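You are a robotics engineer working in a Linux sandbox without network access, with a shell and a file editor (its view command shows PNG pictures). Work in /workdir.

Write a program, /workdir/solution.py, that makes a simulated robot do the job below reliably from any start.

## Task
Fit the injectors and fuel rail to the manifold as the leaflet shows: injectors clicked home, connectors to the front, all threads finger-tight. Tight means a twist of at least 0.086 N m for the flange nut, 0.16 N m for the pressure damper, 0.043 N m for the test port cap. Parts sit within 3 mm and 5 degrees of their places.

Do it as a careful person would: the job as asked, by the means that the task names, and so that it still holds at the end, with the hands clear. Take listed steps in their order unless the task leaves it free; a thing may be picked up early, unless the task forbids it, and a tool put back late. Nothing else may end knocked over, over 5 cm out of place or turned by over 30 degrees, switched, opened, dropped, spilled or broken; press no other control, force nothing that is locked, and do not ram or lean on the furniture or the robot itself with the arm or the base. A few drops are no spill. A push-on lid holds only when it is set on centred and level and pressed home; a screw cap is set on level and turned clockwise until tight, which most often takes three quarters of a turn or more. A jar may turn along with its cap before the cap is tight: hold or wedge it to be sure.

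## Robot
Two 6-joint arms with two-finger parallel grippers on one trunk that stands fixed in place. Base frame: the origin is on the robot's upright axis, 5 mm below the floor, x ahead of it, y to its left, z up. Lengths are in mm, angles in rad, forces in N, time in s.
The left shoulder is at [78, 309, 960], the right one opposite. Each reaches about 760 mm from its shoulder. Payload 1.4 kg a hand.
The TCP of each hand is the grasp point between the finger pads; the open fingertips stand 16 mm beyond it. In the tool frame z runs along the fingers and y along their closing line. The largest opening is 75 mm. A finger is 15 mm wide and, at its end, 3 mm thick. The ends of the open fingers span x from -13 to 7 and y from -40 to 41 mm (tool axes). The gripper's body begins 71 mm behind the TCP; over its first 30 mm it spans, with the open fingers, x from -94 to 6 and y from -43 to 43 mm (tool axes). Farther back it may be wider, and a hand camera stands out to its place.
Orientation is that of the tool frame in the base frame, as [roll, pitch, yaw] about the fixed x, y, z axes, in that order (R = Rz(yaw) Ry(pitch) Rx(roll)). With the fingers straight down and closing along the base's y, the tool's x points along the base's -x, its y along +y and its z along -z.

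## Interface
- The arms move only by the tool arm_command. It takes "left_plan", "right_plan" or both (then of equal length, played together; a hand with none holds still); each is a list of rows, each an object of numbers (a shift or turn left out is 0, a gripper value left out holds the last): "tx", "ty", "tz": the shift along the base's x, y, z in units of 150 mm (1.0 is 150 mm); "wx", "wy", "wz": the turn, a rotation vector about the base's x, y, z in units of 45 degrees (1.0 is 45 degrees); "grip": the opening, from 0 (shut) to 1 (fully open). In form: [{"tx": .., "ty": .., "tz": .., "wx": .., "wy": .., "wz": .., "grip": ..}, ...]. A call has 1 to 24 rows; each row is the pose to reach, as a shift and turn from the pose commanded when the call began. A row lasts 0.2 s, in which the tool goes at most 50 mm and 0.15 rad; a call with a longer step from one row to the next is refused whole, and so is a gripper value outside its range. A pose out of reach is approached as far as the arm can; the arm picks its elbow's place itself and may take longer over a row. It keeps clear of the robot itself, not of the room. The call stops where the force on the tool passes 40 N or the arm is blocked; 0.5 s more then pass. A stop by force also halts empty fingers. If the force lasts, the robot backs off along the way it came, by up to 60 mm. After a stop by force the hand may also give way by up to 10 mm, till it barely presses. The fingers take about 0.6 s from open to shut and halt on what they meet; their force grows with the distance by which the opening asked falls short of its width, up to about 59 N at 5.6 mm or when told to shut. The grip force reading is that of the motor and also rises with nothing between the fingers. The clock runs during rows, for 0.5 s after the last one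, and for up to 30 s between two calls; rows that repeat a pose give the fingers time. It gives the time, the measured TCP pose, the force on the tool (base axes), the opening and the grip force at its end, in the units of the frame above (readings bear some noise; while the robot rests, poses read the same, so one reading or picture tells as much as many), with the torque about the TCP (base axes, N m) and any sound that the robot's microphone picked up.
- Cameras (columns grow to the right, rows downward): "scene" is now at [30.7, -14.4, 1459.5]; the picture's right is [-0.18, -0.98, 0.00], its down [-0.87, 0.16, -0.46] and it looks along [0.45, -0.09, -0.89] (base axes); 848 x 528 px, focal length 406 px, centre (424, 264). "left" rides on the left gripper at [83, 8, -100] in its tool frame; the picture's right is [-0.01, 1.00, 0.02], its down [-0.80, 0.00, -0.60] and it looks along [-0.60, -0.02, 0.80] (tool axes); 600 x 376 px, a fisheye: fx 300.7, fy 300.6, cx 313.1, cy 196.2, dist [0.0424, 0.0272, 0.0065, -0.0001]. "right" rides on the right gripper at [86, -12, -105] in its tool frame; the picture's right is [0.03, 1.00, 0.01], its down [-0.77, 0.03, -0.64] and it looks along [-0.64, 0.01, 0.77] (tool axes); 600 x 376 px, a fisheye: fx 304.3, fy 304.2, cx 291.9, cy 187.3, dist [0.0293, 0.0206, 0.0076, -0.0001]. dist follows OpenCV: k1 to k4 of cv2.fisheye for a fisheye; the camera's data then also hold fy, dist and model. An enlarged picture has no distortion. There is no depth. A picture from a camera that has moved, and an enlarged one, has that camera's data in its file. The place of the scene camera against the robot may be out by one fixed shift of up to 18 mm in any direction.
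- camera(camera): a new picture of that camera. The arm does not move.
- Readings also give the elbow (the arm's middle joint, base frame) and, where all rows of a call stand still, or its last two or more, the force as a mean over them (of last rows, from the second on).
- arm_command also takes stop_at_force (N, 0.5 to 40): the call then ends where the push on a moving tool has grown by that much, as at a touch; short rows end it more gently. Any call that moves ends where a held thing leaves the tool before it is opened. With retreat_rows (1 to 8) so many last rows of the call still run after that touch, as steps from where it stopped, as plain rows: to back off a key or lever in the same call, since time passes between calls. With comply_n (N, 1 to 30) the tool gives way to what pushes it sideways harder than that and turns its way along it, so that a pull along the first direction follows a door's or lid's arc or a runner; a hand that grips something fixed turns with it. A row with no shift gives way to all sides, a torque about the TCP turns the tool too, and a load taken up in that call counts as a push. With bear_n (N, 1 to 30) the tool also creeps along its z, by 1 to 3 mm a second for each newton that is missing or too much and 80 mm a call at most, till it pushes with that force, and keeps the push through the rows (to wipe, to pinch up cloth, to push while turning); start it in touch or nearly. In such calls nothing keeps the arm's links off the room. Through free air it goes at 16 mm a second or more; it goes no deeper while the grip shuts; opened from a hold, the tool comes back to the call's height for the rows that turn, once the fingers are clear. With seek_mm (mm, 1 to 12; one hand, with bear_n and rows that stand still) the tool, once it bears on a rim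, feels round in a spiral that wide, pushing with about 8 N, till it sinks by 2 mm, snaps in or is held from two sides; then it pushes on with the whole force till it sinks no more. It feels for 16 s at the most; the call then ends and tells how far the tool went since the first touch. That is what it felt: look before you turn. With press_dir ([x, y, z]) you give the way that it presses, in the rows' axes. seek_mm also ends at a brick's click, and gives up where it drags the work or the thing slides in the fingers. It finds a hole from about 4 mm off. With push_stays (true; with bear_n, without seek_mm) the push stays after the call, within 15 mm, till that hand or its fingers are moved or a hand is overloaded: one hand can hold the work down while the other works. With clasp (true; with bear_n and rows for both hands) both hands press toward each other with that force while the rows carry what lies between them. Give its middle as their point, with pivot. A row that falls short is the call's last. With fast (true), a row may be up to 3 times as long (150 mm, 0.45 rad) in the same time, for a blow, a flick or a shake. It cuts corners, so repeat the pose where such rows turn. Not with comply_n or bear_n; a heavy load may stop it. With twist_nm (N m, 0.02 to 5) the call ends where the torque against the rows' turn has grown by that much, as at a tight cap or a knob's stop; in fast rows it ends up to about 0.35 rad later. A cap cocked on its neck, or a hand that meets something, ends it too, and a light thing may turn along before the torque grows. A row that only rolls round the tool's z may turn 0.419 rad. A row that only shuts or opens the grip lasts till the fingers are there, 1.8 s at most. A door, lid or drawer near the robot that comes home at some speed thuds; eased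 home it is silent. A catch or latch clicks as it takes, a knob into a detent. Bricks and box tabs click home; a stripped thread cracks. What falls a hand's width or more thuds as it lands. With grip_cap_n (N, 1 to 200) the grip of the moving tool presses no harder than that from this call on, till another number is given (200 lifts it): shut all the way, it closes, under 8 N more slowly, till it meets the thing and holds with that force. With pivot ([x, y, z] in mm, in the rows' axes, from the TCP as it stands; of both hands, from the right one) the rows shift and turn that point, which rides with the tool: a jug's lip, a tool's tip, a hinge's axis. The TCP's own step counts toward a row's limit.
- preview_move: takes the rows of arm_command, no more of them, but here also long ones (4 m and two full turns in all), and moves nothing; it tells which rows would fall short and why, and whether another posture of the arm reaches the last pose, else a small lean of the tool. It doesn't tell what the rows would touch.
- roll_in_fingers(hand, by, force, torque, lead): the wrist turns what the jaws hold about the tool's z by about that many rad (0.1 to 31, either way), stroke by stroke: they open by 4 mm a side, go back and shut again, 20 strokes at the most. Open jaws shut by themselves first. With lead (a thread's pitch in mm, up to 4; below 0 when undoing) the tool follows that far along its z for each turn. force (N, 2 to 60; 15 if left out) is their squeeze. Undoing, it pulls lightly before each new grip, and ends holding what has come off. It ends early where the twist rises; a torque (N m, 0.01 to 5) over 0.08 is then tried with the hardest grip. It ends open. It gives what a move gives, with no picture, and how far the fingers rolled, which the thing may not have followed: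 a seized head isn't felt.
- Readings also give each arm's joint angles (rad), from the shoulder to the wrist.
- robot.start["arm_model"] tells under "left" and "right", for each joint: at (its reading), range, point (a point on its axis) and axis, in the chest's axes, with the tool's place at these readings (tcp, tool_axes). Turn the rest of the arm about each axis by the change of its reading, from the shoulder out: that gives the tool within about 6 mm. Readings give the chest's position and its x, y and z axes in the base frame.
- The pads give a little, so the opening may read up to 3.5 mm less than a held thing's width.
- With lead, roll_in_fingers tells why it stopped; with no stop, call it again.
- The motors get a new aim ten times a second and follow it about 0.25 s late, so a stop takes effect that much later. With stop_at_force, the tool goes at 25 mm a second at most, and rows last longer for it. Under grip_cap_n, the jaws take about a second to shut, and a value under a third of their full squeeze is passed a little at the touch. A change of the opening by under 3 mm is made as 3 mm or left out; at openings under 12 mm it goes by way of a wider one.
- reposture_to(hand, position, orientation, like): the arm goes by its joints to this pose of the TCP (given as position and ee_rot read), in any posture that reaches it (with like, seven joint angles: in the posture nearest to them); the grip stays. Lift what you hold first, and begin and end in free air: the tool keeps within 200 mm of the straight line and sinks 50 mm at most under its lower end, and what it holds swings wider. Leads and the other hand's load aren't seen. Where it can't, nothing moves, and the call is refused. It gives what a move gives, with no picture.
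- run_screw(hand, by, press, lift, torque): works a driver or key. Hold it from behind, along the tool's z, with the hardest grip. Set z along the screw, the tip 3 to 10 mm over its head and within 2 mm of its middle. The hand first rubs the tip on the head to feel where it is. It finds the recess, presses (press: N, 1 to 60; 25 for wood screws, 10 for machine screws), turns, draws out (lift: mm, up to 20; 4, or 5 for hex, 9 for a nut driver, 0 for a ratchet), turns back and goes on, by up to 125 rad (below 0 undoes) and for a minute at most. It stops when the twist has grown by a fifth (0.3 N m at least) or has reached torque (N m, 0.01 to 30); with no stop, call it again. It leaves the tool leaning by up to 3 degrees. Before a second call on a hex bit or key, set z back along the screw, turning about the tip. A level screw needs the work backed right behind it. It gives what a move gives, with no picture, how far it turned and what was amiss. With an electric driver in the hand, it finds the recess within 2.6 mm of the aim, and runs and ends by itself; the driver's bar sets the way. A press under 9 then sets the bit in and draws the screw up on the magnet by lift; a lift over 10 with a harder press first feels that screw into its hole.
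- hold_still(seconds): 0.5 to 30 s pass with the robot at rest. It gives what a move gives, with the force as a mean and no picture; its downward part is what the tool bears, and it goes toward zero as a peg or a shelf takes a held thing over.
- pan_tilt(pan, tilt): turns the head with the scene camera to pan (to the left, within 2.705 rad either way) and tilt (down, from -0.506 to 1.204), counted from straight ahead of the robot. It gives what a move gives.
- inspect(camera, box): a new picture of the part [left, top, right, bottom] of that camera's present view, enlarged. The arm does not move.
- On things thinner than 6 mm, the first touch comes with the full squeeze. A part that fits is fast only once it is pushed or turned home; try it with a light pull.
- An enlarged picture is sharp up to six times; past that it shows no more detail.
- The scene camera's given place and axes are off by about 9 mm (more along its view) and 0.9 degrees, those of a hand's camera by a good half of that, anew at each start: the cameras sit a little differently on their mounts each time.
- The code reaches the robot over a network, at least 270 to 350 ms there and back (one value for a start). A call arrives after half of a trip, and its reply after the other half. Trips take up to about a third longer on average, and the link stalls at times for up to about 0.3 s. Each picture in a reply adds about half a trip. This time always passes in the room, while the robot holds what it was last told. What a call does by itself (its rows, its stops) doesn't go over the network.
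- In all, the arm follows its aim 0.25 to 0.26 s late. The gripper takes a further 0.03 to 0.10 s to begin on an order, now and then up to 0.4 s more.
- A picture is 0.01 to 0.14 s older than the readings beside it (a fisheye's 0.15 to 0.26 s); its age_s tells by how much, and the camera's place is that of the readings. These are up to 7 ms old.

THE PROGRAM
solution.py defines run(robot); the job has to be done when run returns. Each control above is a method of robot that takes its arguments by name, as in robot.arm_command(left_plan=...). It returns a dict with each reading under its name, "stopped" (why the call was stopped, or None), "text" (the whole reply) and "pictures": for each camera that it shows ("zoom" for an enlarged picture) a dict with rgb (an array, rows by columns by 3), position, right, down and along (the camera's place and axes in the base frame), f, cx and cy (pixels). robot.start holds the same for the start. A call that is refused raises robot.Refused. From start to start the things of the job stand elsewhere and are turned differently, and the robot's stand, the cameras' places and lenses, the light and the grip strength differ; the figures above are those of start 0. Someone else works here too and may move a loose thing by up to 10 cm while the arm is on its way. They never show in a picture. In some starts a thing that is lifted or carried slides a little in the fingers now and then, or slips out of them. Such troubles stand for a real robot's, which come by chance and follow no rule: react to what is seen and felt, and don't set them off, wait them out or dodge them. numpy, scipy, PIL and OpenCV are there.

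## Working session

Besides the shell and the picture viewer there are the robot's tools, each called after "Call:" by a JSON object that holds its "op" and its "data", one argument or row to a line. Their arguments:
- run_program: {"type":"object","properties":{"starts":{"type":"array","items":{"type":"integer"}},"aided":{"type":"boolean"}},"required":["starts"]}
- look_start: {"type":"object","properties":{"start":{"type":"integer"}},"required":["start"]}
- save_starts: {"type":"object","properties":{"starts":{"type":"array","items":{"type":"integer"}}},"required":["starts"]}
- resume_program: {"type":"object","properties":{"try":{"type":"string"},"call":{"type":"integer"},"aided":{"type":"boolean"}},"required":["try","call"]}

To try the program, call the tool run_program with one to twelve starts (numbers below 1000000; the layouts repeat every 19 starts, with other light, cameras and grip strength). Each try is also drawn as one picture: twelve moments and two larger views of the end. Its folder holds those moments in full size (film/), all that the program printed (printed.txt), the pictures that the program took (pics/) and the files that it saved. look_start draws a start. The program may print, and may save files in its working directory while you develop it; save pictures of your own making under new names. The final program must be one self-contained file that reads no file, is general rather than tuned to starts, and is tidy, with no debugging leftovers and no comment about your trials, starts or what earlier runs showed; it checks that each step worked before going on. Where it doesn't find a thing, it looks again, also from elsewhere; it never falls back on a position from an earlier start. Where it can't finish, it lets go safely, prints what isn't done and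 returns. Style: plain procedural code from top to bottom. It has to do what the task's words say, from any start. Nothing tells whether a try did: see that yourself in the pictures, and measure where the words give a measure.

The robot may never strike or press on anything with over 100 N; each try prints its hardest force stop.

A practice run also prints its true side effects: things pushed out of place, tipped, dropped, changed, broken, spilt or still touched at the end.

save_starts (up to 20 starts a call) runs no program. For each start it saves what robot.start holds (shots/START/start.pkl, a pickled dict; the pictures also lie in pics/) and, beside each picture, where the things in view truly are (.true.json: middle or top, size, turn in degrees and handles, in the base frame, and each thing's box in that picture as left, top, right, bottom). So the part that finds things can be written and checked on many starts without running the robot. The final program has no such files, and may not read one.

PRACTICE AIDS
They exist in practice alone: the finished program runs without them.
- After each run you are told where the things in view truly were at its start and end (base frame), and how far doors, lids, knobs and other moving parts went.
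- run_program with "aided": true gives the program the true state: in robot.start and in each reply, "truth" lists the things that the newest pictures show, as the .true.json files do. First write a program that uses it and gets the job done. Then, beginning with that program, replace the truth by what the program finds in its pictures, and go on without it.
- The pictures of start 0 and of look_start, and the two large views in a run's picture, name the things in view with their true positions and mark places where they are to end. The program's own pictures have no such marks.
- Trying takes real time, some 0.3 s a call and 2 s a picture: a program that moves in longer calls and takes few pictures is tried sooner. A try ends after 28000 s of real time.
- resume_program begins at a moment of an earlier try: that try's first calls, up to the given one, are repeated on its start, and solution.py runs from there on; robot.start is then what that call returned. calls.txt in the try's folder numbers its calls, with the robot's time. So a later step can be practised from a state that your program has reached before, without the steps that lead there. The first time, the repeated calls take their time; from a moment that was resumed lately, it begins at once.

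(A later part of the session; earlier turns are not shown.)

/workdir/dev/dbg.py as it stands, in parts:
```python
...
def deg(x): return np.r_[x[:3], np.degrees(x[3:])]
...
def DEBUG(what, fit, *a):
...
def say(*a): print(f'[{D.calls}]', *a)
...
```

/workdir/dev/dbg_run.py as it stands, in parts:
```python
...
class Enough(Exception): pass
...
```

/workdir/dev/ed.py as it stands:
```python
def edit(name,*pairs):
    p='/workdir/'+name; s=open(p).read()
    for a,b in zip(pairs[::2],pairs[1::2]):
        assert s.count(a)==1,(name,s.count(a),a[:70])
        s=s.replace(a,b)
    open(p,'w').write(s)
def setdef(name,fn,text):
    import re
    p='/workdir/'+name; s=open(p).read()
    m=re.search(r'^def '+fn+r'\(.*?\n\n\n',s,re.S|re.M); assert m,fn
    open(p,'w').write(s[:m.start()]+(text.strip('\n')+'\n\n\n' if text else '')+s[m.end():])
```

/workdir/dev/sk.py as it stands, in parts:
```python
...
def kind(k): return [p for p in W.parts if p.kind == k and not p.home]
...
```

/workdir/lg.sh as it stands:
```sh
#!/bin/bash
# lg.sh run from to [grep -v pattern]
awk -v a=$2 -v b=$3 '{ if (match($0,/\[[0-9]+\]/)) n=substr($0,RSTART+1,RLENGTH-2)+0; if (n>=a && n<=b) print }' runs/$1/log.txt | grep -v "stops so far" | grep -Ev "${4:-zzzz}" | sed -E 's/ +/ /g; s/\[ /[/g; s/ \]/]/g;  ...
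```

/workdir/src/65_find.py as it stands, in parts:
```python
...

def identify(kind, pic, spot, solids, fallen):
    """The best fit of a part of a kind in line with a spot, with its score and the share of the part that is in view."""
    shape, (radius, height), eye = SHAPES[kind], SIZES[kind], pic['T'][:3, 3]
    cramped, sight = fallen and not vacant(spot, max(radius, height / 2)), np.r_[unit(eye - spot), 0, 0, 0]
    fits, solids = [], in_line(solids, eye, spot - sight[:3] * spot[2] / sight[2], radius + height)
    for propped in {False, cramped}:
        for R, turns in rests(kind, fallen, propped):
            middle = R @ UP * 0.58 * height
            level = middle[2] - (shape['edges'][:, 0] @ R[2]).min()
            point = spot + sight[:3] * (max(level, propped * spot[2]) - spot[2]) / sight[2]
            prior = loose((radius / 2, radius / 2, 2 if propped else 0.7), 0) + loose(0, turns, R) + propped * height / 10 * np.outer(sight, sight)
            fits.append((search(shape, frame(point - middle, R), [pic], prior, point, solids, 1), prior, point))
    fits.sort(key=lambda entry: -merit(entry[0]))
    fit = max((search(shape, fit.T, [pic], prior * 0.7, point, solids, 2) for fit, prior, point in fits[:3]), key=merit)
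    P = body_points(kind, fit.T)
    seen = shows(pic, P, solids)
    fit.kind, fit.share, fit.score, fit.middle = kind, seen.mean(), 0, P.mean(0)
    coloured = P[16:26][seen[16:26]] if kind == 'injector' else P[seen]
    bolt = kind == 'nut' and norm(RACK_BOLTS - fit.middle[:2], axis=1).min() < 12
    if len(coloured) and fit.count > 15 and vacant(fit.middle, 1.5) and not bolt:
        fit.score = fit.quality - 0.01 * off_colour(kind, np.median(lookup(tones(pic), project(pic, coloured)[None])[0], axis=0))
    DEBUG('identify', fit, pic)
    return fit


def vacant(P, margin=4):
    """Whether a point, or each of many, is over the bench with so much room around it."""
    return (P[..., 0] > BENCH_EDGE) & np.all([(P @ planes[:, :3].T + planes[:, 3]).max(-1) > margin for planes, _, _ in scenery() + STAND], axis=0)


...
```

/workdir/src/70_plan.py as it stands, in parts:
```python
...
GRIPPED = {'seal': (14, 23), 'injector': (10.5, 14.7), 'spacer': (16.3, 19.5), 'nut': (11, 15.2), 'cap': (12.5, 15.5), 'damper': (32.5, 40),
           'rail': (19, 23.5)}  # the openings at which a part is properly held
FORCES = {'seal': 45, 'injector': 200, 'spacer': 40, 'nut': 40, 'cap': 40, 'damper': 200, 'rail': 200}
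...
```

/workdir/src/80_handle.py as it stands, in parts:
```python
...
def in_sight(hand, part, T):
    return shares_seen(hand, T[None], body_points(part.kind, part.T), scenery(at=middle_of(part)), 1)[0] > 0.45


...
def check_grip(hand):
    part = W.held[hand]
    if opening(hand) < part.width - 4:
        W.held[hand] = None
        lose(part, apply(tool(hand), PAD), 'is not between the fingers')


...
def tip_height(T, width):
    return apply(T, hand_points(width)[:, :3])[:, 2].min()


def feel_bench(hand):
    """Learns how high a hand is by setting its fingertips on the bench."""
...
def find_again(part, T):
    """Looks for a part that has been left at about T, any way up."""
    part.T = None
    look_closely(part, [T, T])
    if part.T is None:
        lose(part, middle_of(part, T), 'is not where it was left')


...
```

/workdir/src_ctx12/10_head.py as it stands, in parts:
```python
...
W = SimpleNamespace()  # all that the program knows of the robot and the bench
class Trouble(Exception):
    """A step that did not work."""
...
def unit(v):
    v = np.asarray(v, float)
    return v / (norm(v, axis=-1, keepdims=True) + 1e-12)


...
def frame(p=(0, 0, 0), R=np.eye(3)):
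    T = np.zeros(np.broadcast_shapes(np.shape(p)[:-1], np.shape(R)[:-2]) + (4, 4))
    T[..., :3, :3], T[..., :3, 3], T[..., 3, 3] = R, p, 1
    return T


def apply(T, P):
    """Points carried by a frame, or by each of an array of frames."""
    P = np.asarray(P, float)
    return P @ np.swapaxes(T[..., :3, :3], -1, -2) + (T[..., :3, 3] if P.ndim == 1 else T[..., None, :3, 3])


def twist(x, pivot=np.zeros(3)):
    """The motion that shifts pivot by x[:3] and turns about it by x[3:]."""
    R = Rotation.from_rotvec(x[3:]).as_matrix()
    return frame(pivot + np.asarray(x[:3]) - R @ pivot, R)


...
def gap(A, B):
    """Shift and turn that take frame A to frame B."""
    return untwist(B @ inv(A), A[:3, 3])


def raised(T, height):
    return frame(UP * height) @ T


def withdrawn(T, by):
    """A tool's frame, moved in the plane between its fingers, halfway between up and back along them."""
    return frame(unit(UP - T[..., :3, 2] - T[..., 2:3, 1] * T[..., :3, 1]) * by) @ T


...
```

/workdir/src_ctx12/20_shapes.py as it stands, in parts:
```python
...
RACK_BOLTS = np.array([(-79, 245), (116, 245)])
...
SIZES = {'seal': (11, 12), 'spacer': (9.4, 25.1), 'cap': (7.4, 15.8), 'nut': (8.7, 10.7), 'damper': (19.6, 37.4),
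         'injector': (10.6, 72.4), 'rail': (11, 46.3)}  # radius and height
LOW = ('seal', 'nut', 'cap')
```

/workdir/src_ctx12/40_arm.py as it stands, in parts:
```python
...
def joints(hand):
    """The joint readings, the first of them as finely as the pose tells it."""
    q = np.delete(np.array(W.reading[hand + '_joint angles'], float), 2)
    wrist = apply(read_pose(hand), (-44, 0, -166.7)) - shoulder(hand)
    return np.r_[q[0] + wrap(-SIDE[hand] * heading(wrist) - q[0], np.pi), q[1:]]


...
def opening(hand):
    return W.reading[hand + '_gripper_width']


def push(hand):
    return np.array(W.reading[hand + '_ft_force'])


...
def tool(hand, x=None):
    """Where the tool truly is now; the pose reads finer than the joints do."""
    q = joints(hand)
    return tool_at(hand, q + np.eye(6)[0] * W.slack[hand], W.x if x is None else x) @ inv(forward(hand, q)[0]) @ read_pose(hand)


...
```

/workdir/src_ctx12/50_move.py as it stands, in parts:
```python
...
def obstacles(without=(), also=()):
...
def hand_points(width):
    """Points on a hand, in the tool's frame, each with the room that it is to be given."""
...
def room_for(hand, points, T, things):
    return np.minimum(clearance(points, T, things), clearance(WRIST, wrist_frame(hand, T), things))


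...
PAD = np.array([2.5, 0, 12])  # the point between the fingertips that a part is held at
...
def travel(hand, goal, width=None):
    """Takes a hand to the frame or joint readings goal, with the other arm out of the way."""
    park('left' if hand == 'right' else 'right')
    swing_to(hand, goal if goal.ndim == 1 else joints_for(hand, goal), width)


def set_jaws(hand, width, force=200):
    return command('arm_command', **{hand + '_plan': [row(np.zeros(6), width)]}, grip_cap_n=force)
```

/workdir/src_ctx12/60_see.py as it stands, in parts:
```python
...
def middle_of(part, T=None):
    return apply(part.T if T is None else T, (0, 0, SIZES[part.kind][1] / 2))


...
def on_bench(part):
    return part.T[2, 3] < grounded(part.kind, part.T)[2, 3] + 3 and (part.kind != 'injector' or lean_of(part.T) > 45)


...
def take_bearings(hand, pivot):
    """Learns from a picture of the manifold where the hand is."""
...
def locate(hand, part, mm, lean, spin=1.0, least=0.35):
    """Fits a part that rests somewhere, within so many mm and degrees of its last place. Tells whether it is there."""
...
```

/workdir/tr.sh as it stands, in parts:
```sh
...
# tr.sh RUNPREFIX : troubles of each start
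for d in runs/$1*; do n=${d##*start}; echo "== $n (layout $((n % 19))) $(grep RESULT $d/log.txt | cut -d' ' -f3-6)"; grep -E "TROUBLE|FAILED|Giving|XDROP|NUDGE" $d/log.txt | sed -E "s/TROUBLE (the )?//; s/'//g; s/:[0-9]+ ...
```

Call:
{"op": "run_program", "data": {
  "starts": [12,31,50,69,88,126,145,240],
  "aided": true
}}

```text
start 12: the program ran to its end; ended at 923 s after 448 calls; force stops 0; side effects: none; picture: runs/067_start12/film.png
truly, at the start (base frame, mm): injector seal middle [483.0, 380.0, 741.0], turned 178.0 degrees; injector seal middle [415.0, 367.0, 741.0], turned -6.0 degrees; injector seal middle [650.0, 465.0, 741.0], turned 133.0 degrees; injector seal middle [402.0, -266.0, 741.0], turned -73.0 degrees; fuel rail middle [429.0, 67.0, 763.0], turned -88.0 degrees; rail spacer middle [449.0, -183.0, 747.0], turned -21.0 degrees; rail spacer middle [557.0, -278.0, 747.0], turned 9.0 degrees; orange injector middle [453.0, 315.0, 777.0], turned -158.0 degrees; orange injector middle [500.0, 318.0, 777.0], turned -170.0 degrees; orange injector middle [544.0, 319.0, 777.0], turned -152.0 degrees; orange injector middle [592.0, 321.0, 777.0], turned -166.0 degrees; flange nut middle [503.0, 482.0, 740.0], turned -72.0 degrees; flange nut middle [510.0, -300.0, 740.0], turned 161.0 degrees; pressure damper middle [650.0, -53.0, 754.0], turned -96.0 degrees
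truly, at the end (base frame, mm): injector seal middle [514.0, 109.0, 789.0], turned 98.0 degrees; injector seal middle [517.0, 20.0, 789.0], turned -66.0 degrees; injector seal middle [510.0, 197.0, 789.0], turned 101.0 degrees; injector seal middle [521.0, -67.0, 789.0], turned -105.0 degrees; fuel rail middle [429.0, 67.0, 763.0], turned -88.0 degrees; rail spacer middle [449.0, -183.0, 747.0], turned -21.0 degrees; rail spacer middle [557.0, -278.0, 747.0], turned 9.0 degrees; orange injector middle [502.0, 196.0, 812.0], turned -87.0 degrees; orange injector middle [500.0, 318.0, 777.0], turned -170.0 degrees; orange injector middle [499.0, 462.0, 745.0], turned -25.0 degrees; orange injector middle [592.0, 321.0, 777.0], turned -166.0 degrees; flange nut middle [516.0, 475.0, 740.0], turned -74.0 degrees; flange nut middle [510.0, -300.0, 740.0], turned 161.0 degrees; pressure damper middle [585.0, -172.0, 754.0], turned -66.0 degrees; test port cap middle [571.0, 386.0, 743.0], turned 78.0 degrees; leaflet middle [859.0, 78.0, 868.0], turned -75.0 degrees
[448] RESULT home 5 real 1019 cpu 154 robot 920.6 troubles 4

start 31: the program ran to its end; ended at 966 s after 560 calls; force stops 0; side effects: none; picture: runs/067_start31/film.png
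truly, at the start (base frame, mm): injector seal middle [483.0, 380.0, 741.0], turned 178.0 degrees; injector seal middle [415.0, 367.0, 741.0], turned -6.0 degrees; injector seal middle [650.0, 465.0, 741.0], turned 132.0 degrees; injector seal middle [402.0, -267.0, 741.0], turned -73.0 degrees; fuel rail middle [429.0, 67.0, 763.0], turned -88.0 degrees; rail spacer middle [449.0, -183.0, 747.0], turned -21.0 degrees; rail spacer middle [557.0, -279.0, 747.0], turned 9.0 degrees; orange injector middle [453.0, 315.0, 777.0], turned -158.0 degrees; orange injector middle [500.0, 317.0, 777.0], turned -170.0 degrees; orange injector middle [544.0, 318.0, 777.0], turned -152.0 degrees; orange injector middle [592.0, 321.0, 777.0], turned -166.0 degrees; flange nut middle [503.0, 482.0, 740.0], turned -72.0 degrees; flange nut middle [510.0, -300.0, 740.0], turned 160.0 degrees
truly, at the end (base frame, mm): injector seal middle [513.0, 109.0, 789.0], turned 141.0 degrees; injector seal middle [517.0, 20.0, 789.0], turned -65.0 degrees; injector seal middle [510.0, 196.0, 789.0], turned 100.0 degrees; injector seal middle [521.0, -68.0, 789.0], turned -95.0 degrees; fuel rail middle [429.0, 67.0, 763.0], turned -88.0 degrees; rail spacer middle [449.0, -183.0, 747.0], turned -21.0 degrees; rail spacer middle [557.0, -279.0, 747.0], turned 9.0 degrees; orange injector middle [502.0, 196.0, 812.0], turned -86.0 degrees; orange injector middle [500.0, 317.0, 777.0], turned -170.0 degrees; orange injector middle [520.0, -59.0, 813.0], turned -178.0 degrees; orange injector middle [592.0, 321.0, 777.0], turned -166.0 degrees; flange nut middle [503.0, 482.0, 740.0], turned -72.0 degrees; flange nut middle [510.0, -300.0, 740.0], turned 160.0 degrees; pressure damper middle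 [537.0, -215.0, 754.0], turned -143.0 degrees; test port cap middle [567.0, 388.0, 743.0], turned 73.0 degrees; leaflet middle [859.0, 77.0, 868.0], turned -75.0 degrees
[560] RESULT home 5 real 1162 cpu 148 robot 963.9 troubles 1

start 50: the program ran to its end; ended at 761 s after 425 calls; force stops 0; side effects: none; picture: runs/067_start50/film.png
truly, at the start (base frame, mm): injector seal middle [483.0, 380.0, 741.0], turned 178.0 degrees; injector seal middle [415.0, 367.0, 741.0], turned -6.0 degrees; injector seal middle [650.0, 465.0, 741.0], turned 132.0 degrees; injector seal middle [402.0, -267.0, 741.0], turned -73.0 degrees; fuel rail middle [429.0, 67.0, 763.0], turned -88.0 degrees; rail spacer middle [449.0, -183.0, 747.0], turned -21.0 degrees; rail spacer middle [557.0, -279.0, 747.0], turned 9.0 degrees; orange injector middle [453.0, 315.0, 777.0], turned -158.0 degrees; orange injector middle [500.0, 317.0, 777.0], turned -170.0 degrees; orange injector middle [544.0, 318.0, 777.0], turned -152.0 degrees; orange injector middle [592.0, 321.0, 777.0], turned -166.0 degrees; flange nut middle [503.0, 482.0, 740.0], turned -72.0 degrees; flange nut middle [510.0, -300.0, 740.0], turned 160.0 degrees; pressure damper middle [650.0, -54.0, 754.0], turned -97.0 degrees
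truly, at the end (base frame, mm): injector seal middle [514.0, 108.0, 789.0], turned 97.0 degrees; injector seal middle [517.0, 20.0, 789.0], turned -25.0 degrees; injector seal middle [511.0, 196.0, 789.0], turned 103.0 degrees; injector seal middle [521.0, -68.0, 789.0], turned -112.0 degrees; fuel rail middle [429.0, 67.0, 763.0], turned -88.0 degrees; rail spacer middle [449.0, -183.0, 747.0], turned -21.0 degrees; rail spacer middle [557.0, -279.0, 747.0], turned 9.0 degrees; orange injector middle [502.0, 196.0, 812.0], turned -86.0 degrees; orange injector middle [500.0, 317.0, 777.0], turned -170.0 degrees; orange injector middle [520.0, -59.0, 813.0], turned -175.0 degrees; orange injector middle [592.0, 321.0, 777.0], turned -166.0 degrees; flange nut middle [503.0, 482.0, 740.0], turned -72.0 degrees; flange nut middle [510.0, -300.0, 740.0], turned 160.0 degrees; pressure damper middle [593.0, -213.0, 754.0], turned -160.0 degrees; test port cap middle [566.0, 385.0, 743.0], turned 83.0 degrees; leaflet middle [859.0, 77.0, 868.0], turned -75.0 degrees
[425] RESULT home 5 real 859 cpu 93 robot 758.6 troubles 1

start 69: the program ran to its end; ended at 827 s after 437 calls; force stops 0; side effects: none; picture: runs/067_start69/film.png
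truly, at the start (base frame, mm): injector seal middle [483.0, 380.0, 741.0], turned 178.0 degrees; injector seal middle [415.0, 367.0, 741.0], turned -6.0 degrees; injector seal middle [650.0, 465.0, 741.0], turned 132.0 degrees; injector seal middle [402.0, -267.0, 741.0], turned -73.0 degrees; fuel rail middle [429.0, 67.0, 763.0], turned -88.0 degrees; rail spacer middle [449.0, -183.0, 747.0], turned -21.0 degrees; rail spacer middle [557.0, -279.0, 747.0], turned 9.0 degrees; orange injector middle [453.0, 315.0, 777.0], turned -158.0 degrees; orange injector middle [500.0, 317.0, 777.0], turned -170.0 degrees; orange injector middle [544.0, 318.0, 777.0], turned -152.0 degrees; orange injector middle [592.0, 321.0, 777.0], turned -166.0 degrees; flange nut middle [503.0, 482.0, 740.0], turned -72.0 degrees; flange nut middle [510.0, -300.0, 740.0], turned 160.0 degrees; pressure damper middle [650.0, -54.0, 754.0], turned -97.0 degrees
truly, at the end (base frame, mm): injector seal middle [514.0, 108.0, 789.0], turned 98.0 degrees; injector seal middle [517.0, 20.0, 789.0], turned -35.0 degrees; injector seal middle [510.0, 196.0, 789.0], turned 105.0 degrees; injector seal middle [521.0, -67.0, 789.0], turned -102.0 degrees; fuel rail middle [428.0, 67.0, 763.0], turned -88.0 degrees; rail spacer middle [449.0, -183.0, 747.0], turned -21.0 degrees; rail spacer middle [557.0, -279.0, 747.0], turned 9.0 degrees; orange injector middle [502.0, 196.0, 812.0], turned -86.0 degrees; orange injector middle [500.0, 317.0, 777.0], turned -170.0 degrees; orange injector middle [522.0, -59.0, 813.0], turned 171.0 degrees; orange injector middle [592.0, 321.0, 777.0], turned -166.0 degrees; flange nut middle [503.0, 482.0, 740.0], turned -72.0 degrees; flange nut middle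 [510.0, -300.0, 740.0], turned 160.0 degrees; pressure damper middle [588.0, -173.0, 754.0], turned -89.0 degrees; test port cap middle [570.0, 383.0, 743.0], turned 82.0 degrees; leaflet middle [859.0, 77.0, 868.0], turned -75.0 degrees
[437] RESULT home 5 real 988 cpu 95 robot 824.5 troubles 2

start 88: the program ran to its end; ended at 1225 s after 778 calls; force stops 1, the hardest at 40 N; side effects: none; picture: runs/067_start88/film.png
truly, at the start (base frame, mm): injector seal middle [483.0, 380.0, 741.0], turned 178.0 degrees; injector seal middle [415.0, 367.0, 741.0], turned -6.0 degrees; injector seal middle [650.0, 465.0, 741.0], turned 132.0 degrees; injector seal middle [402.0, -267.0, 741.0], turned -73.0 degrees; fuel rail middle [429.0, 67.0, 763.0], turned -88.0 degrees; rail spacer middle [449.0, -183.0, 747.0], turned -21.0 degrees; rail spacer middle [557.0, -279.0, 747.0], turned 9.0 degrees; orange injector middle [453.0, 315.0, 777.0], turned -158.0 degrees; orange injector middle [500.0, 317.0, 777.0], turned -170.0 degrees; orange injector middle [544.0, 318.0, 777.0], turned -152.0 degrees; orange injector middle [592.0, 321.0, 777.0], turned -166.0 degrees; flange nut middle [503.0, 482.0, 740.0], turned -72.0 degrees; flange nut middle [510.0, -300.0, 740.0], turned 160.0 degrees; pressure damper middle [650.0, -54.0, 754.0], turned -97.0 degrees
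truly, at the end (base frame, mm): injector seal middle [510.0, 196.0, 789.0], turned -133.0 degrees; injector seal middle [513.0, 109.0, 789.0], turned -145.0 degrees; injector seal middle [548.0, 146.0, 875.0], turned -8.0 degrees; injector seal middle [521.0, -68.0, 789.0], turned 172.0 degrees; fuel rail middle [429.0, 67.0, 763.0], turned -88.0 degrees; rail spacer middle [449.0, -183.0, 747.0], turned -21.0 degrees; rail spacer middle [557.0, -279.0, 747.0], turned 9.0 degrees; orange injector middle [502.0, 196.0, 812.0], turned -86.0 degrees; orange injector middle [500.0, 317.0, 777.0], turned -170.0 degrees; orange injector middle [518.0, -60.0, 813.0], turned -165.0 degrees; orange injector middle [592.0, 321.0, 777.0], turned -166.0 degrees; flange nut middle [503.0, 482.0, 740.0], turned -72.0 degrees; flange nut middle [510.0, -300.0, 740.0], turned 160.0 degrees; pressure damper middle [538.0, -216.0, 754.0], turned -146.0 degrees; test port cap middle [713.0, 166.0, 743.0], turned 21.0 degrees; leaflet middle [859.0, 77.0, 868.0], turned -75.0 degrees
[778] RESULT home 5 real 1442 cpu 194 robot 1222.8 troubles 6

start 126: the program ran to its end; ended at 856 s after 496 calls; force stops 0; side effects: none; picture: runs/067_start126/film.png
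truly, at the start (base frame, mm): injector seal middle [483.0, 380.0, 741.0], turned 178.0 degrees; injector seal middle [415.0, 367.0, 741.0], turned -6.0 degrees; injector seal middle [650.0, 465.0, 741.0], turned 132.0 degrees; injector seal middle [402.0, -267.0, 741.0], turned -73.0 degrees; fuel rail middle [429.0, 67.0, 763.0], turned -88.0 degrees; rail spacer middle [449.0, -183.0, 747.0], turned -21.0 degrees; rail spacer middle [557.0, -279.0, 747.0], turned 9.0 degrees; orange injector middle [453.0, 315.0, 777.0], turned -158.0 degrees; orange injector middle [500.0, 317.0, 777.0], turned -170.0 degrees; orange injector middle [544.0, 318.0, 777.0], turned -152.0 degrees; orange injector middle [592.0, 321.0, 777.0], turned -166.0 degrees; flange nut middle [503.0, 482.0, 740.0], turned -72.0 degrees; flange nut middle [510.0, -300.0, 740.0], turned 160.0 degrees; pressure damper middle [650.0, -54.0, 754.0], turned -97.0 degrees
truly, at the end (base frame, mm): injector seal middle [513.0, 108.0, 789.0], turned 137.0 degrees; injector seal middle [517.0, 20.0, 789.0], turned -66.0 degrees; injector seal middle [511.0, 196.0, 789.0], turned 102.0 degrees; injector seal middle [521.0, -68.0, 789.0], turned -104.0 degrees; fuel rail middle [428.0, 68.0, 763.0], turned -87.0 degrees; rail spacer middle [449.0, -183.0, 747.0], turned -21.0 degrees; rail spacer middle [557.0, -279.0, 747.0], turned 9.0 degrees; orange injector middle [502.0, 196.0, 812.0], turned -86.0 degrees; orange injector middle [500.0, 317.0, 777.0], turned -170.0 degrees; orange injector middle [516.0, -60.0, 813.0], turned -147.0 degrees; orange injector middle [592.0, 321.0, 777.0], turned -166.0 degrees; flange nut middle [503.0, 482.0, 740.0], turned -72.0 degrees; flange nut middle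 [510.0, -300.0, 740.0], turned 160.0 degrees; pressure damper middle [592.0, -170.0, 754.0], turned -60.0 degrees; test port cap middle [568.0, 384.0, 743.0], turned 84.0 degrees; leaflet middle [859.0, 77.0, 868.0], turned -75.0 degrees
[496] RESULT home 5 real 991 cpu 116 robot 854.1 troubles 4

start 145: the program ran to its end; ended at 774 s after 390 calls; force stops 0; side effects: none; picture: runs/067_start145/film.png
truly, at the start (base frame, mm): injector seal middle [483.0, 380.0, 741.0], turned 178.0 degrees; injector seal middle [415.0, 367.0, 741.0], turned -6.0 degrees; injector seal middle [650.0, 465.0, 741.0], turned 132.0 degrees; injector seal middle [402.0, -267.0, 741.0], turned -73.0 degrees; fuel rail middle [429.0, 67.0, 763.0], turned -88.0 degrees; rail spacer middle [449.0, -183.0, 747.0], turned -21.0 degrees; rail spacer middle [557.0, -279.0, 747.0], turned 9.0 degrees; orange injector middle [453.0, 315.0, 777.0], turned -158.0 degrees; orange injector middle [500.0, 317.0, 777.0], turned -170.0 degrees; orange injector middle [544.0, 318.0, 777.0], turned -152.0 degrees; orange injector middle [592.0, 321.0, 777.0], turned -166.0 degrees; flange nut middle [503.0, 482.0, 740.0], turned -72.0 degrees; flange nut middle [510.0, -300.0, 740.0], turned 160.0 degrees
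truly, at the end (base frame, mm): injector seal middle [513.0, 109.0, 789.0], turned 141.0 degrees; injector seal middle [517.0, 20.0, 789.0], turned -62.0 degrees; injector seal middle [511.0, 196.0, 789.0], turned 103.0 degrees; injector seal middle [520.0, -68.0, 789.0], turned -104.0 degrees; fuel rail middle [429.0, 67.0, 763.0], turned -88.0 degrees; rail spacer middle [449.0, -183.0, 747.0], turned -21.0 degrees; rail spacer middle [557.0, -279.0, 747.0], turned 9.0 degrees; orange injector middle [453.0, 315.0, 777.0], turned -158.0 degrees; orange injector middle [500.0, 317.0, 777.0], turned -170.0 degrees; orange injector middle [374.0, -98.0, 745.0], turned -157.0 degrees; orange injector middle [509.0, 204.0, 813.0], turned -169.0 degrees; flange nut middle [503.0, 482.0, 740.0], turned -72.0 degrees; flange nut middle [510.0, -300.0, 740.0], turned 160.0 degrees; pressure damper middle [650.0, -54.0, 754.0], turned -97.0 degrees; test port cap middle [702.0, 19.0, 743.0], turned 36.0 degrees
[390] RESULT home 4 real 919 cpu 143 robot 773.8 troubles 7

start 240: the program ran to its end; ended at 1030 s after 555 calls; force stops 0; side effects: none; picture: runs/067_start240/film.png
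truly, at the start (base frame, mm): injector seal middle [483.0, 380.0, 741.0], turned 178.0 degrees; injector seal middle [415.0, 367.0, 741.0], turned -6.0 degrees; injector seal middle [650.0, 465.0, 741.0], turned 132.0 degrees; injector seal middle [402.0, -267.0, 741.0], turned -73.0 degrees; fuel rail middle [429.0, 67.0, 763.0], turned -88.0 degrees; rail spacer middle [449.0, -183.0, 747.0], turned -21.0 degrees; rail spacer middle [557.0, -279.0, 747.0], turned 9.0 degrees; orange injector middle [453.0, 315.0, 777.0], turned -158.0 degrees; orange injector middle [500.0, 317.0, 777.0], turned -170.0 degrees; orange injector middle [544.0, 318.0, 777.0], turned -152.0 degrees; orange injector middle [592.0, 321.0, 777.0], turned -166.0 degrees; flange nut middle [503.0, 482.0, 740.0], turned -72.0 degrees; flange nut middle [510.0, -300.0, 740.0], turned 160.0 degrees; pressure damper middle [650.0, -54.0, 754.0], turned -97.0 degrees
truly, at the end (base frame, mm): injector seal middle [514.0, 108.0, 789.0], turned 138.0 degrees; injector seal middle [517.0, 20.0, 789.0], turned -67.0 degrees; injector seal middle [510.0, 196.0, 789.0], turned 103.0 degrees; injector seal middle [521.0, -68.0, 789.0], turned -70.0 degrees; fuel rail middle [429.0, 67.0, 763.0], turned -88.0 degrees; rail spacer middle [449.0, -183.0, 747.0], turned -21.0 degrees; rail spacer middle [557.0, -279.0, 747.0], turned 9.0 degrees; orange injector middle [453.0, 315.0, 777.0], turned -158.0 degrees; orange injector middle [502.0, 196.0, 812.0], turned -85.0 degrees; orange injector middle [519.0, -60.0, 813.0], turned -168.0 degrees; orange injector middle [592.0, 321.0, 777.0], turned -166.0 degrees; flange nut middle [503.0, 482.0, 740.0], turned -72.0 degrees; flange nut middle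 [510.0, -300.0, 740.0], turned 160.0 degrees; pressure damper middle [585.0, -175.0, 754.0], turned 180.0 degrees; test port cap middle [359.0, 254.0, 743.0], turned 67.0 degrees; leaflet middle [859.0, 77.0, 868.0], turned -75.0 degrees
[555] RESULT home 5 real 1209 cpu 181 robot 1028.2 troubles 4
```

```bash
cd /workdir && for d in runs/067*; do echo "== ${d##*start}"; grep -E "TROUBLE|FAILED|Giving|PLAN (cap|damper|injector)" $d/log.txt | sed -E "s/TROUBLE (the )?/! /; s/'//g; s/:[0-9]+//g; s/\[(fit_part|fetch_early), /[/; s/ +/ /g; s/\.[0-9]+//g; s/ real [0-9]+//; s/\[ /[/g; s/ width [0-9]+//" | uniq -f1 | cut -c1-125; done
```

```text
== 12
[152] ! seal does not sit right [fit_part]
[255] PLAN cap [155 20 0] -> [60. 320. 0.] left cost 10 tilts 36 36 az -3 27 SHIFT
[279] PLAN injector [42 245 5] -> [120 -96 21] left cost 9 tilts 56 56 az -5 -60 NUDGE
[336] ! injector could not be lined up [bring, nudge, line_up]
[344] ! injector could not be lined up [put_aside, set_down, line_up]
[349] ! injector had to be laid down [free_hands, lay_down, lose]
[349] PLAN damper [133 -147 -2. ] -> [59 -240 0] right cost 7 tilts 34 34 az -20 10 SHIFT
[415] PLAN injector [-49 245 5 ] -> [0. 132. 40] left cost 0 tilts 8 8 az -90 -20 final
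== 126
[223] ! seal does not sit right [fit_part]
[265] PLAN cap [154 21 -0] -> [60 319 0] left cost 9 tilts 35 35 az -5 25 SHIFT
[289] PLAN injector [41 245 5] -> [120 -97 20] left cost 9 tilts 56 56 az -5 -60 NUDGE
[346] ! injector could not be lined up [bring, nudge, line_up]
[367] PLAN damper [133 -145 -1] -> [59 -239 0] right cost 10 tilts 37 37 az -1 -11 SHIFT
[383] ! fingers did not get a proper hold of the damper [bring, take_hold]
[383] PLAN injector [-0 -131 42] -> [122 -118 19] right cost 6 tilts 40 40 az -40 20 NUDGE
[412] ! damper cannot be pushed on [bring, nudge, next_push]
[430] PLAN damper [153 -136 -1] -> [60. -240 0] right cost 5 tilts 41 41 az 19 19 SHIFT
[460] PLAN injector [-49 245 5] -> [0. 132. 40] left cost 0 tilts 8 8 az -71 -0 final
== 145
[236] PLAN cap [154 20 -0] -> [59 319 0] left cost 9 tilts 36 36 az -4 26 SHIFT
[248] ! fingers did not get a proper hold of the cap [bring, take_hold]
[248] PLAN injector [42 245 5] -> [150 6 6] left cost 6 tilts 40 40 az -5 -10 NUDGE
[268] ! injector could not be lined up [bring, nudge, line_up]
[273] ! injector does not come up [put_aside, set_down, lift]
[277] ! injector had to be laid down [free_hands, lay_down, lose]
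[277] PLAN injector [88 245 5] -> [147 7 6] left cost 6 tilts 44 44 az -9 0 NUDGE
[299] ! injector could not be lined up [bring, nudge, line_up]
[317] PLAN injector [0 43 42] -> [152 5 6] left cost 6 tilts 48 48 az -30 -60 NUDGE
[352] ! cap is not where it was left [bring, nudge, find_again, lose]
[388] PLAN cap [183 -53 -0] -> [0. 130. 137] left cost inf tilts 44 44 az -0 0 final
[388] ! there is no grip for the cap [bring, plan_next]
Giving up: a step went wrong too often
== 240
[181] ! seal is no longer where it was [bring, look_again, lose]
[218] PLAN cap [154 20 0] -> [59 319 0] left cost 8 tilts 36 36 az -5 25 SHIFT
[230] ! fingers did not get a proper hold of the cap [bring, take_hold]
[230] PLAN injector [42 245 5] -> [148 7 6] left cost 6 tilts 40 40 az -5 -10 NUDGE
[260] ! cap is not where it was left [bring, nudge, find_again, lose]
[284] PLAN injector [0 131 42] -> [161 -10 6] left cost 6 tilts 48 48 az -20 -10 NUDGE
[368] ! cap cannot be pushed on [bring, nudge, next_push]
[387] PLAN cap [199 15 7] -> [-150 199 0] left cost 9 tilts 52 37 az -70 -265 SHIFT
[411] PLAN injector [0 131 42] -> [130 -95 19] right cost 7 tilts 52 52 az 30 50 NUDGE
[496] PLAN damper [133 -170 14] -> [8 -421 16] right cost 11 tilts 52 52 az 32 -8 SHIFT
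[500] PLAN damper [135 -170 14] -> [57 -221 16] right cost 11 tilts 49 49 az 32 12 SHIFT
[525] PLAN injector [-3 245 5] -> [0. 132. 40] left cost 0 tilts 8 8 az -84 -0 final
== 31
[243] PLAN injector [42 245 5] -> [149 6 6] left cost 6 tilts 40 40 az -5 -10 NUDGE
[275] ! cap cannot be pushed on [bring, nudge, next_push]
[291] PLAN injector [0 44. 42] -> [158 31 6] left cost 6 tilts 48 48 az -31 -40 NUDGE
[364] PLAN cap [191 85 -0] -> [59 319 0] left cost 5 tilts 45 45 az -49 -19 SHIFT
[388] PLAN injector [0 132 42] -> [129 -96 21] right cost 7 tilts 52 52 az 29 50 NUDGE
[492] PLAN damper [137 -183 -2] -> [5. -280. 0.] right cost 4 tilts 44 44 az 52 10 RELAY
[530] PLAN injector [-49 245 5] -> [0. 132. 40] left cost 0 tilts 8 8 az -71 -0 final
== 50
[195] ! seal is no longer where it was [bring, look_again, lose]
[234] PLAN cap [153 21 -0] -> [60. 319 0] left cost 9 tilts 35 35 az -4 26 SHIFT
[260] PLAN injector [42 245 5] -> [119 -96 20] left cost 9 tilts 56 56 az -15 -60 NUDGE
[356] PLAN damper [137 -171 -2] -> [60. -280. 0.] right cost 5 tilts 52 52 az 65 10 RELAY
[361] PLAN damper [137 -168 -2 ] -> [60. -280. 0.] right cost 6 tilts 52 52 az 65 10 RELAY
[395] PLAN injector [-49 245 5] -> [0. 132. 40] left cost 0 tilts 8 8 az -82 -10 final
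== 69
[121] ! seal does not sit right [fit_part]
[267] PLAN cap [155 20 0] -> [60. 319 0] left cost 9 tilts 36 36 az -5 25 SHIFT
[290] PLAN injector [42 245 5] -> [120 -97 20] left cost 9 tilts 56 56 az -6 -60 NUDGE
[350] ! damper cannot be pushed on [bring, nudge, next_push]
[368] PLAN damper [125 -170 -2 ] -> [59 -240 0] right cost 6 tilts 22 22 az -94 -74 SHIFT
[395] PLAN injector [-49 245 5] -> [0. 132. 40] left cost 0 tilts 8 8 az -80 -10 final
== 88
[107] ! seal did not stay where it was put [let_go, look_over, lose]
[214] ! seal is no longer where it was [bring, look_again, lose]
[357] ! fingers did not get a proper hold of the seal [bring, take_hold]
[407] ! seal could not be lined up [bring, set_down, line_up]
[467] PLAN injector [42 245 5] -> [147 7 6] left cost 6 tilts 44 44 az -5 -0 NUDGE
[599] ! cap cannot be pushed on [bring, nudge, next_push]
[617] PLAN injector [0 131 42 ] -> [124 -93 21] right cost 7 tilts 52 52 az 29 50 NUDGE
[711] PLAN damper [151 -179 -1] -> [5. -280. 0.] right cost 4 tilts 48 48 az 48 10 RELAY
[741] PLAN injector [-49 245 5] -> [0. 132. 40] left cost 0 tilts 8 8 az -81 -10 final
```

```bash
cd /workdir && ./lg.sh 067_start88 88 160 "hover|learn" | head -40; grep -n "CHECK seal\|PLAN seal" runs/067_start88/log.txt | sed -E 's/ +/ /g' | cut -c1-150
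```

```text
[91] shut pad [159.3 391.5 13.7] F [5.1 1.5 1.3] w 17.0 g 40.7
 [97] held seal o15 q=0.27/0.2 n=624 [-1.3 -0.3 -1.0 0.0 0.7 -0.5] w 17.0 
 [100] held seal o16 q=0.27/0.3 n=619 [-1.4 -0.1 -0.9 -0.0 0.5 -0.1] w 17.0 
[101] bear 5 {} pad [1.1 132.0 63.7] F [-3.6 1.0 6.2] w 17.0 g 37.6 part [-0.0 132.4 50.9] axis [0.0 -0.1]
[102] text: the left tool went since the first touch: [-0.2, 0.0, -0.9]
[102] bear 6 {'seek_mm': 3} pad [0.6 131.9 62.3] F [-2.8 -0.7 6.5] w 17.0 g 38.4 part [0.4 131.9 49.4] axis [-3.7 1.5]
[103] text: the left tool went since the first touch: [0.1, 0.3, -0.1]
[103] bear 6 {'seek_mm': 3} pad [0.8 132.5 61.8] F [-2.3 0.8 11.3] w 17.0 g 37.9 part [0.4 132.5 48.8] axis [-3.1 1.8]
[104] stopped: stopped in row 1 (left hand): the force on the tool passed its limit at 40 N (the readings are from after the stop)
 [107] locate seal o17 q=0.2 n=322 [-3.2 0.9 -1.7 8.2 13.4 0.] [-3.2 132.9 47.1]
Trouble: the seal did not stay where it was put
[107] TROUBLE the seal did not stay where it was put ['fit_part:2005', 'let_go:1869', 'look_over:1884', 'lose:1629']
 [111] locate seal o18 q=0.3 n=331 [-1.1 1.3 0.3 -4.1 -2.1 -0.] [-1.1 133.3 47.7]
 [120] identify seal o19 score=0.4 q=0.5 share=1.0 [93.7 105.5 78.3] axis [-0.9 0.0 0.3]
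[123] PLAN seal [-20.9 316.2 0.0] -> [0. 132. 47.4] left cost 0.3 width 33 tilts 0 0 az 30 80 final real 274
 [127] locate seal o20 q=0.6 n=540 [0.1 0.8 0.8 0.2 -0.1 -0.] [-20.7 317.0 0.8]
[130] bear 4 {} pad [-20.3 316.9 1.5] F [-0.4 0.1 4.9] w 32.6 g 0.1
[130] FEEL -0.9 dF 3.1 at [-18.2 318.1]
 [133] locate seal o21 q=0.6 n=537 [0.8 0.0 -0.0 0.1 -0.3 -0.] [-19.8 317.1 0.7]
[134] shut pad [-20.5 316.9 10.8] F [0.6 0.8 0.2] w 16.8 g 42.6
 [140] held seal o22 q=0.28/0.3 n=591 [0. 0.1 -0.0 0.4 -0.3 -0.2] w 17.3 
 [146] held seal o23 q=0.30/0.3 n=595 [0.0 0.4 -0.0 -0.7 -0.0 0.0] w 17.3 
 [150] held seal o24 q=0.31/0.3 n=585 [-0.0 -0.8 -0.0 1.1 -0.2 -0.1] w 17.3 
 [154] held seal o25 q=0.29/0.3 n=596 [-0.0 0.2 -0.0 -0.6 -0.1 0.2] w 17.3 
[155] bear 5 {} pad [-0.6 131.4 59.2] F [-1.1 0.7 5.9] w 17.3 g 34.7 part [-0.2 131.8 49.2] axis [0.1 0.5]
[156] text: the left tool went since the first touch: [0.0, 0.1, -2.8]
[156] bear 6 {'seek_mm': 3} pad [-0.9 130.7 56.0] F [-0.1 0.8 6.8] w 17.3 g 35.3 part [-0.5 131.0 46.0] axis [0.3 1.0]
 [160] locate seal o26 q=0.6 n=477 [-0.4 -0.4 1.0 -1.4 0.7 0.] [-0.4 131.5 48.4]
[160] CHECK seal [-0.4 131.5 48.4] tilt [0.7 1.4] yaw 49.5 TRUE [-1.1 131.2] foot 48 yaw -135
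[160] CHECKPOINT 01 real 347
33:[74] PLAN seal [148.67 394.08 0.03] -> [ 0. 132. 47.4] left cost 0.96 width 33 tilts 28 28 az 10 -20 final real 144
55:[123] PLAN seal [-20.9 316.27 0.03] -> [ 0. 132. 47.4] left cost 0.35 width 33 tilts 0 0 az 30 80 final real 274
73:[160] CHECK seal [ -0.43 131.59 48.48] tilt [0.79 1.42] yaw 49.5 TRUE [ -1.15 131.29] foot 48 yaw -135
75:[162] PLAN seal [-88.89 306.17 0.01] -> [ 0. 44. 47.4] left cost 0.35 width 33 tilts 0 0 az 20 -120 final real 360
94:[208] CHECK seal [ 0.23 43.97 48.52] tilt [-0.24 0.1 ] yaw -139.6 TRUE [-1.19 44.24] foot 48 yaw -147
96:[211] PLAN seal [ 93.79 105.53 78.36] -> [ 0. -44. 47.4] left cost 3.31 width 33 tilts 35 38 az 3 -140 final real 436
103:[306] PLAN seal [-125.98 -326.41 0.03] -> [ 0. -44. 47.4] right cost 0.72 width 33 tilts 24 24 az 50 40 final real 624
115:[335] CHECK seal [ -0.19 -44.35 47.67] tilt [0.14 0.05] yaw -9.9 TRUE [ -0.29 -44.84] foot 48 yaw -86
118:[347] PLAN seal [ -7.56 -44.95 56.97] -> [ 0. -132. 47.4] right cost 0.86 width 33 tilts 24 28 az 28 30 final real 692
124:[357] PLAN seal [ -6.55 -49.08 54.85] -> [ 0. -132. 47.4] right cost 1.21 width 33 tilts 24 28 az 58 30 final real 705
130:[368] PLAN seal [ -3.41 -50.67 53.66] -> [ 0. -132. 47.4] left cost 2.66 width 33 tilts 29 32 az -142 -160 final real 719
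149:[424] CHECK seal [-150.47 -120.05 1.38] tilt [0.15 0.02] yaw 90.0 TRUE [-150.07 -121.66] foot 0 yaw -82
150:[424] PLAN seal [-150.47 -120.05 1.38] -> [ 0. -132. 47.4] right cost 0.51 width 33 tilts 16 16 az -270 -20 final real 809
164:[461] CHECK seal [ -0.25 -131.87 48. ] tilt [0.2 0.06] yaw -19.9 TRUE [ -0.37 -132.89] foot 48 yaw 169
```

```bash
cd /workdir && ./lg.sh 067_start145 236 352 "learn|identify" | cut -c1-150 | head -70
```

```text
[236] PLAN cap [154.4 20.8 -0.1] -> [59.9 319.9 0.0] left cost 9.1 width 21.8 tilts 36 36 az -4 26 SHIFT real 524
 [240] locate cap o38 q=0.7 n=207 [0.9 0.2 0.2 -0.1 0.0 0.] [155.4 21.0 0.1]
[246] shut pad [153.0 20.8 10.] F [4.2 -0.8 -1.] w 0.0 g 42.2
Trouble: the fingers did not get a proper hold of the cap
[248] TROUBLE the fingers did not get a proper hold of the cap ['fetch_early:2019', 'bring:1959', 'take_hold:1728']
[248] PLAN injector [42.2 245.5 5.0] -> [150.2 6.6 6.8] left cost 6.2 width 27 tilts 40 40 az -5 -10 NUDGE real 568
 [252] locate injector o39 q=0.5 n=432 [1.0 -0.4 0.6 0.0 -0.2 0.4] [43.2 245.0 5.6]
 [255] locate injector o40 q=0.4 n=378 [-0.1 0.8 0.0 -0.0 -0.1 -0.0] [43.1 245.8 5.7]
[256] shut pad [43.4 244.8 67.5] F [-0.0 -0.6 1.4] w 12.2 g 54.8
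 [262] held injector o41 q=0.51/0.5 n=500 [-0.4 -0.0 0.1 1.1 -0.4 1.6] w 12.2 
[262] hover err [1.6 -0.6 -11.7 -0.0 0.3 2.0]
Trouble: the injector could not be lined up
[268] TROUBLE the injector could not be lined up ['fetch_early:2019', 'bring:1961', 'nudge:1923', 'line_up:1791']
Trouble: the injector does not come up
[273] TROUBLE the injector does not come up ['put_aside:1901', 'set_down:1836', 'lift:1745']
[275] bear 3 {} pad [-141.5 -208.1 62.7] F [-1.5 2.6 4.1] w 12.6 g 14.8 part [-141.2 -208.3 1.0] axis [-0.6 0.4]
Trouble: the injector had to be laid down
[277] TROUBLE the injector had to be laid down ['free_hands:2079', 'lay_down:1945', 'lose:1629']
[277] PLAN injector [88.2 245.3 5.0] -> [147.8 7.7 6.8] left cost 6.2 width 27 tilts 44 44 az -9 0 NUDGE real 652
 [280] locate injector o42 q=0.5 n=517 [0.7 -0.4 0.7 -0.0 0.0 -0.7] [88.9 244.8 5.7]
 [284] locate injector o43 q=0.5 n=490 [0.0 1.4 0.2 -0.0 0.1 -0.0] [89. 246.3 6.0]
[287] shut pad [88.6 246.5 66.5] F [0.0 0.8 0.7] w 12.2 g 55.4
 [293] held injector o44 q=0.53/0.5 n=459 [-0.3 -0.1 0.0 -0.0 -0.3 0.1] w 12.2 
[293] hover err [0.8 -1.1 -9.7 -0.6 0.3 0.2]
Trouble: the injector could not be lined up
[299] TROUBLE the injector could not be lined up ['fetch_early:2019', 'bring:1961', 'nudge:1923', 'line_up:1791']
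 [305] held injector o45 q=0.48/0.4 n=483 [0.0 -0.0 0.0 -0.0 0.1 -0.3] w 12.2 
[305] hover err [0.9 1.3 -6.6 0.4 -0.5 -0.5]
 [311] held injector o46 q=0.47/0.4 n=483 [0.0 0.0 -0.0 -0.0 0.0 -0.] w 12.2 
[311] hover err [-0.2 -0.3 -5.2 -0.0 0.1 0.1]
[312] bear 5 {} pad [1.6 44.1 101.5] F [-5.1 2.0 4.7] w 12.2 g 54.5 part [2.8 43.4 41.1] axis [-0.5 0.1]
[313] bear 1 {} pad [1.6 44.1 102.0] F [-3.2 2.2 2.5] w 12.2 g 55.3 part [2.7 43.4 41.6] axis [-0.5 0.1]
 [317] locate injector o47 q=0.5 n=506 [0.6 -0.0 1.3 0.0 0.1 -0.3] [0.6 43.9 42.6]
[317] CHECK injector [0.6 43.9 42.6] tilt [0.1 -0.0] yaw 79.6 TRUE [1.0 52.1] foot 41 yaw 171
[317] PLAN injector [0.6 43.9 42.6] -> [152.8 5.9 6.8] left cost 6.5 width 27 tilts 48 48 az -30 -60 NUDGE real 742
 [320] locate injector o48 q=0.5 n=511 [0.2 -0.1 -0.0 -0.2 -0.1 -0.3] [0.8 43.7 42.5]
 [323] locate injector o49 q=0.4 n=477 [-0.3 0.0 -0.0 -0.1 -0.1 0.0] [0.5 43.8 42.5]
[326] shut pad [-0.0 43.6 103.6] F [-0.2 -1.3 0.] w 12.2 g 55.1
 [332] held injector o50 q=0.50/0.5 n=455 [0.6 0.2 0.9 -0.7 -0.2 -0.1] w 12.2 
[332] hover err [-1.3 -0.0 -11.3 -0.4 0.4 -0.5]
 [338] held injector o51 q=0.52/0.5 n=414 [0.2 0.0 -0.3 -0.0 0.1 0.0] w 12.2 
[338] hover err [1.0 0.1 -4.5 0.1 -0.2 0.1]
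 [342] held injector o52 q=0.51/0.5 n=411 [0.1 -0. 0.2 0.0 -0.0 -0.0] w 12.2 
[342] hover err [-0.5 0.4 -3.1 0.1 0.1 0.]
[344] nudged pad [160.1 33.6 65.5] F [2.4 -1.6 -0.8] w 12.2 g 55.2 part [159.7 33.3 3.3] axis [0.3 0.1]
Trouble: the cap is not where it was left
[352] TROUBLE the cap is not where it was left ['fetch_early:2019', 'bring:1961', 'nudge:1928', 'find_again:1877', 'lose:1629']
```

```bash
cd /workdir && python - <<'EOF'
exec(open('/workdir/dev/ed.py').read())
edit('src/65_find.py',
"""    bolt = kind == 'nut' and norm(RACK_BOLTS - fit.middle[:2], axis=1).min() < 12
    if len(coloured) and fit.count > 15 and vacant(fit.middle, 1.5) and not bolt:
""","""    if len(coloured) and fit.count > 15 and vacant(fit.middle, 1.5) and not known_double(kind, eye, fit.middle):
""",
"""def identify(kind, pic, spot, solids, fallen):""","""def known_double(kind, eye, point):
    \"\"\"Whether what an eye sees at a point may be a known thing that looks like a part of a kind.\"\"\"
    if kind == 'nut' and norm(RACK_BOLTS - point[:2], axis=1).min() < 12:
        return True
    return any(norm(np.cross(middle_of(part) - eye, unit(point - eye))) < SIZES[kind][0] for part in W.parts if part.kind == kind and part.T is not None)


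def identify(kind, pic, spot, solids, fallen):""")
setdef('src/80_handle.py','take_hold','''
def reach_around(carry, T):
    """Takes the open hand down to the pose T around a part. Tells whether it got there."""
    part, hand = carry.part, carry.hand
    blind = not in_sight(hand, part, T)
    if norm(gap(tool(hand), withdrawn(T, 35))[:3]) > 15 or abs(opening(hand) - carry.width) > 3:
        travel(hand, withdrawn(T, 35), carry.width)
        take_bearings(hand, middle_of(part))
    for pose, within in ((withdrawn(T, 12), 2), (T, 1)):
        if not glide(hand, pose, within):
            return False
        if blind and take_bearings(hand, middle_of(part)) and norm(gap(tool(hand), pose)[:3]) > 1.5 and not glide(hand, pose, 1):
            return False
    sunk = obstacles([part]) + (0, 0, 0, 0, 0, tip_height(T, carry.width))
    if part.kind in LOW and on_bench(part) and not carry.pinch and room_for(hand, hand_points(carry.width), T, sunk) > 0.5:
        feel_bench(hand)
        if not glide(hand, T, 0.8):
            return False
    if not blind and locate(hand, part, (2.5, 2.5, 0.25), 1, 0.25) and norm(gap(tool(hand), part.T @ carry.grip)[:3]) > 1.5:
        return glide(hand, frame((part.T @ carry.grip)[:3, 3], T[:3, :3]), 0.8)
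    return True


def back_off(carry, T, why):
    """Ends a failed grip at the pose T. A part that was out of sight may have been moved by it, and is looked for."""
    set_jaws(carry.hand, carry.width)
    glide(carry.hand, withdrawn(T, 35), 5)
    if on_bench(carry.part) and not in_sight(carry.hand, carry.part, T):
        find_again(carry.part, carry.part.T)
    raise Trouble(why)


def take_hold(carry):
    """Goes down around a part and shuts the hand on it."""
    part, hand = carry.part, carry.hand
    T = part.T @ carry.grip
    if not reach_around(carry, T):
        back_off(carry, T, f'the hand was stopped short of the {part.kind}')
    set_jaws(hand, 0, 25 if carry.pinch and part.kind != 'rail' else FORCES[part.kind])
    DEBUG('tell', hand, f'shut, planned {apply(T, PAD)}')
    least, most = (carry.width - 14, carry.width) if carry.pinch else GRIPPED[part.kind]
    if not least < opening(hand) < most:
        back_off(carry, T, f'the fingers did not get a proper hold of the {part.kind}')
    part.in_hand = inv(tool(hand)) @ part.T
    if not carry.pinch:  # the jaws set it square and centre it
        axis = part.in_hand[:3, 2]
        part.in_hand = twist(np.r_[0, 0, 0, np.cross(axis, unit(axis * (1, 0, 1)))], PAD) @ part.in_hand
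        part.in_hand[1, 3] = 0
    part.T, part.gripped, part.width, part.carry, W.held[hand] = None, part.in_hand, opening(hand), carry, part
''')
edit('src/80_handle.py',
"""    part = W.held[hand]
    if part.kind != 'rail' and not part.carry.pinch:
        set_jaws(hand, 0, 12)
    free = glide(hand, raised(tool(hand), height), 5)
""","""    part, T = W.held[hand], raised(tool(hand), height)
    if part.kind != 'rail' and not part.carry.pinch:
        set_jaws(hand, 0, 12)
    free = glide(hand, T, 5) or tool(hand)[2, 3] > T[2, 3] - 7
""")
EOF
grep -n "CHECKPOINT 04" runs/067_start145/log.txt runs/067_start240/log.txt; cp runs/067_start145/ck_04.pkl data/ck145_04.pkl; cp runs/067_start240/ck_04.pkl data/ck240_04.pkl
cat > dev/x12.py <<'EOF'
real_hold = take_hold
def take_hold(carry):
    global VERBOSE
    VERBOSE = True
    try: real_hold(carry)
    except Trouble as t: say(t)
    raise Enough()
real_glide = glide
def glide(hand, T, within=2.0):
    r = real_glide(hand, T, within); say('glide', r, deg(gap(tool(hand), T)), 'q', joints(hand), 'F', push(hand)); return r
EOF
./mk.sh "RESUME='/workdir/data/ck145_04.pkl'" dev/x12.py
```

```text
runs/067_start145/log.txt:112:[230] CHECKPOINT 04 real 499
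runs/067_start240/log.txt:112:[212] CHECKPOINT 04 real 454
2346 solution.py
```

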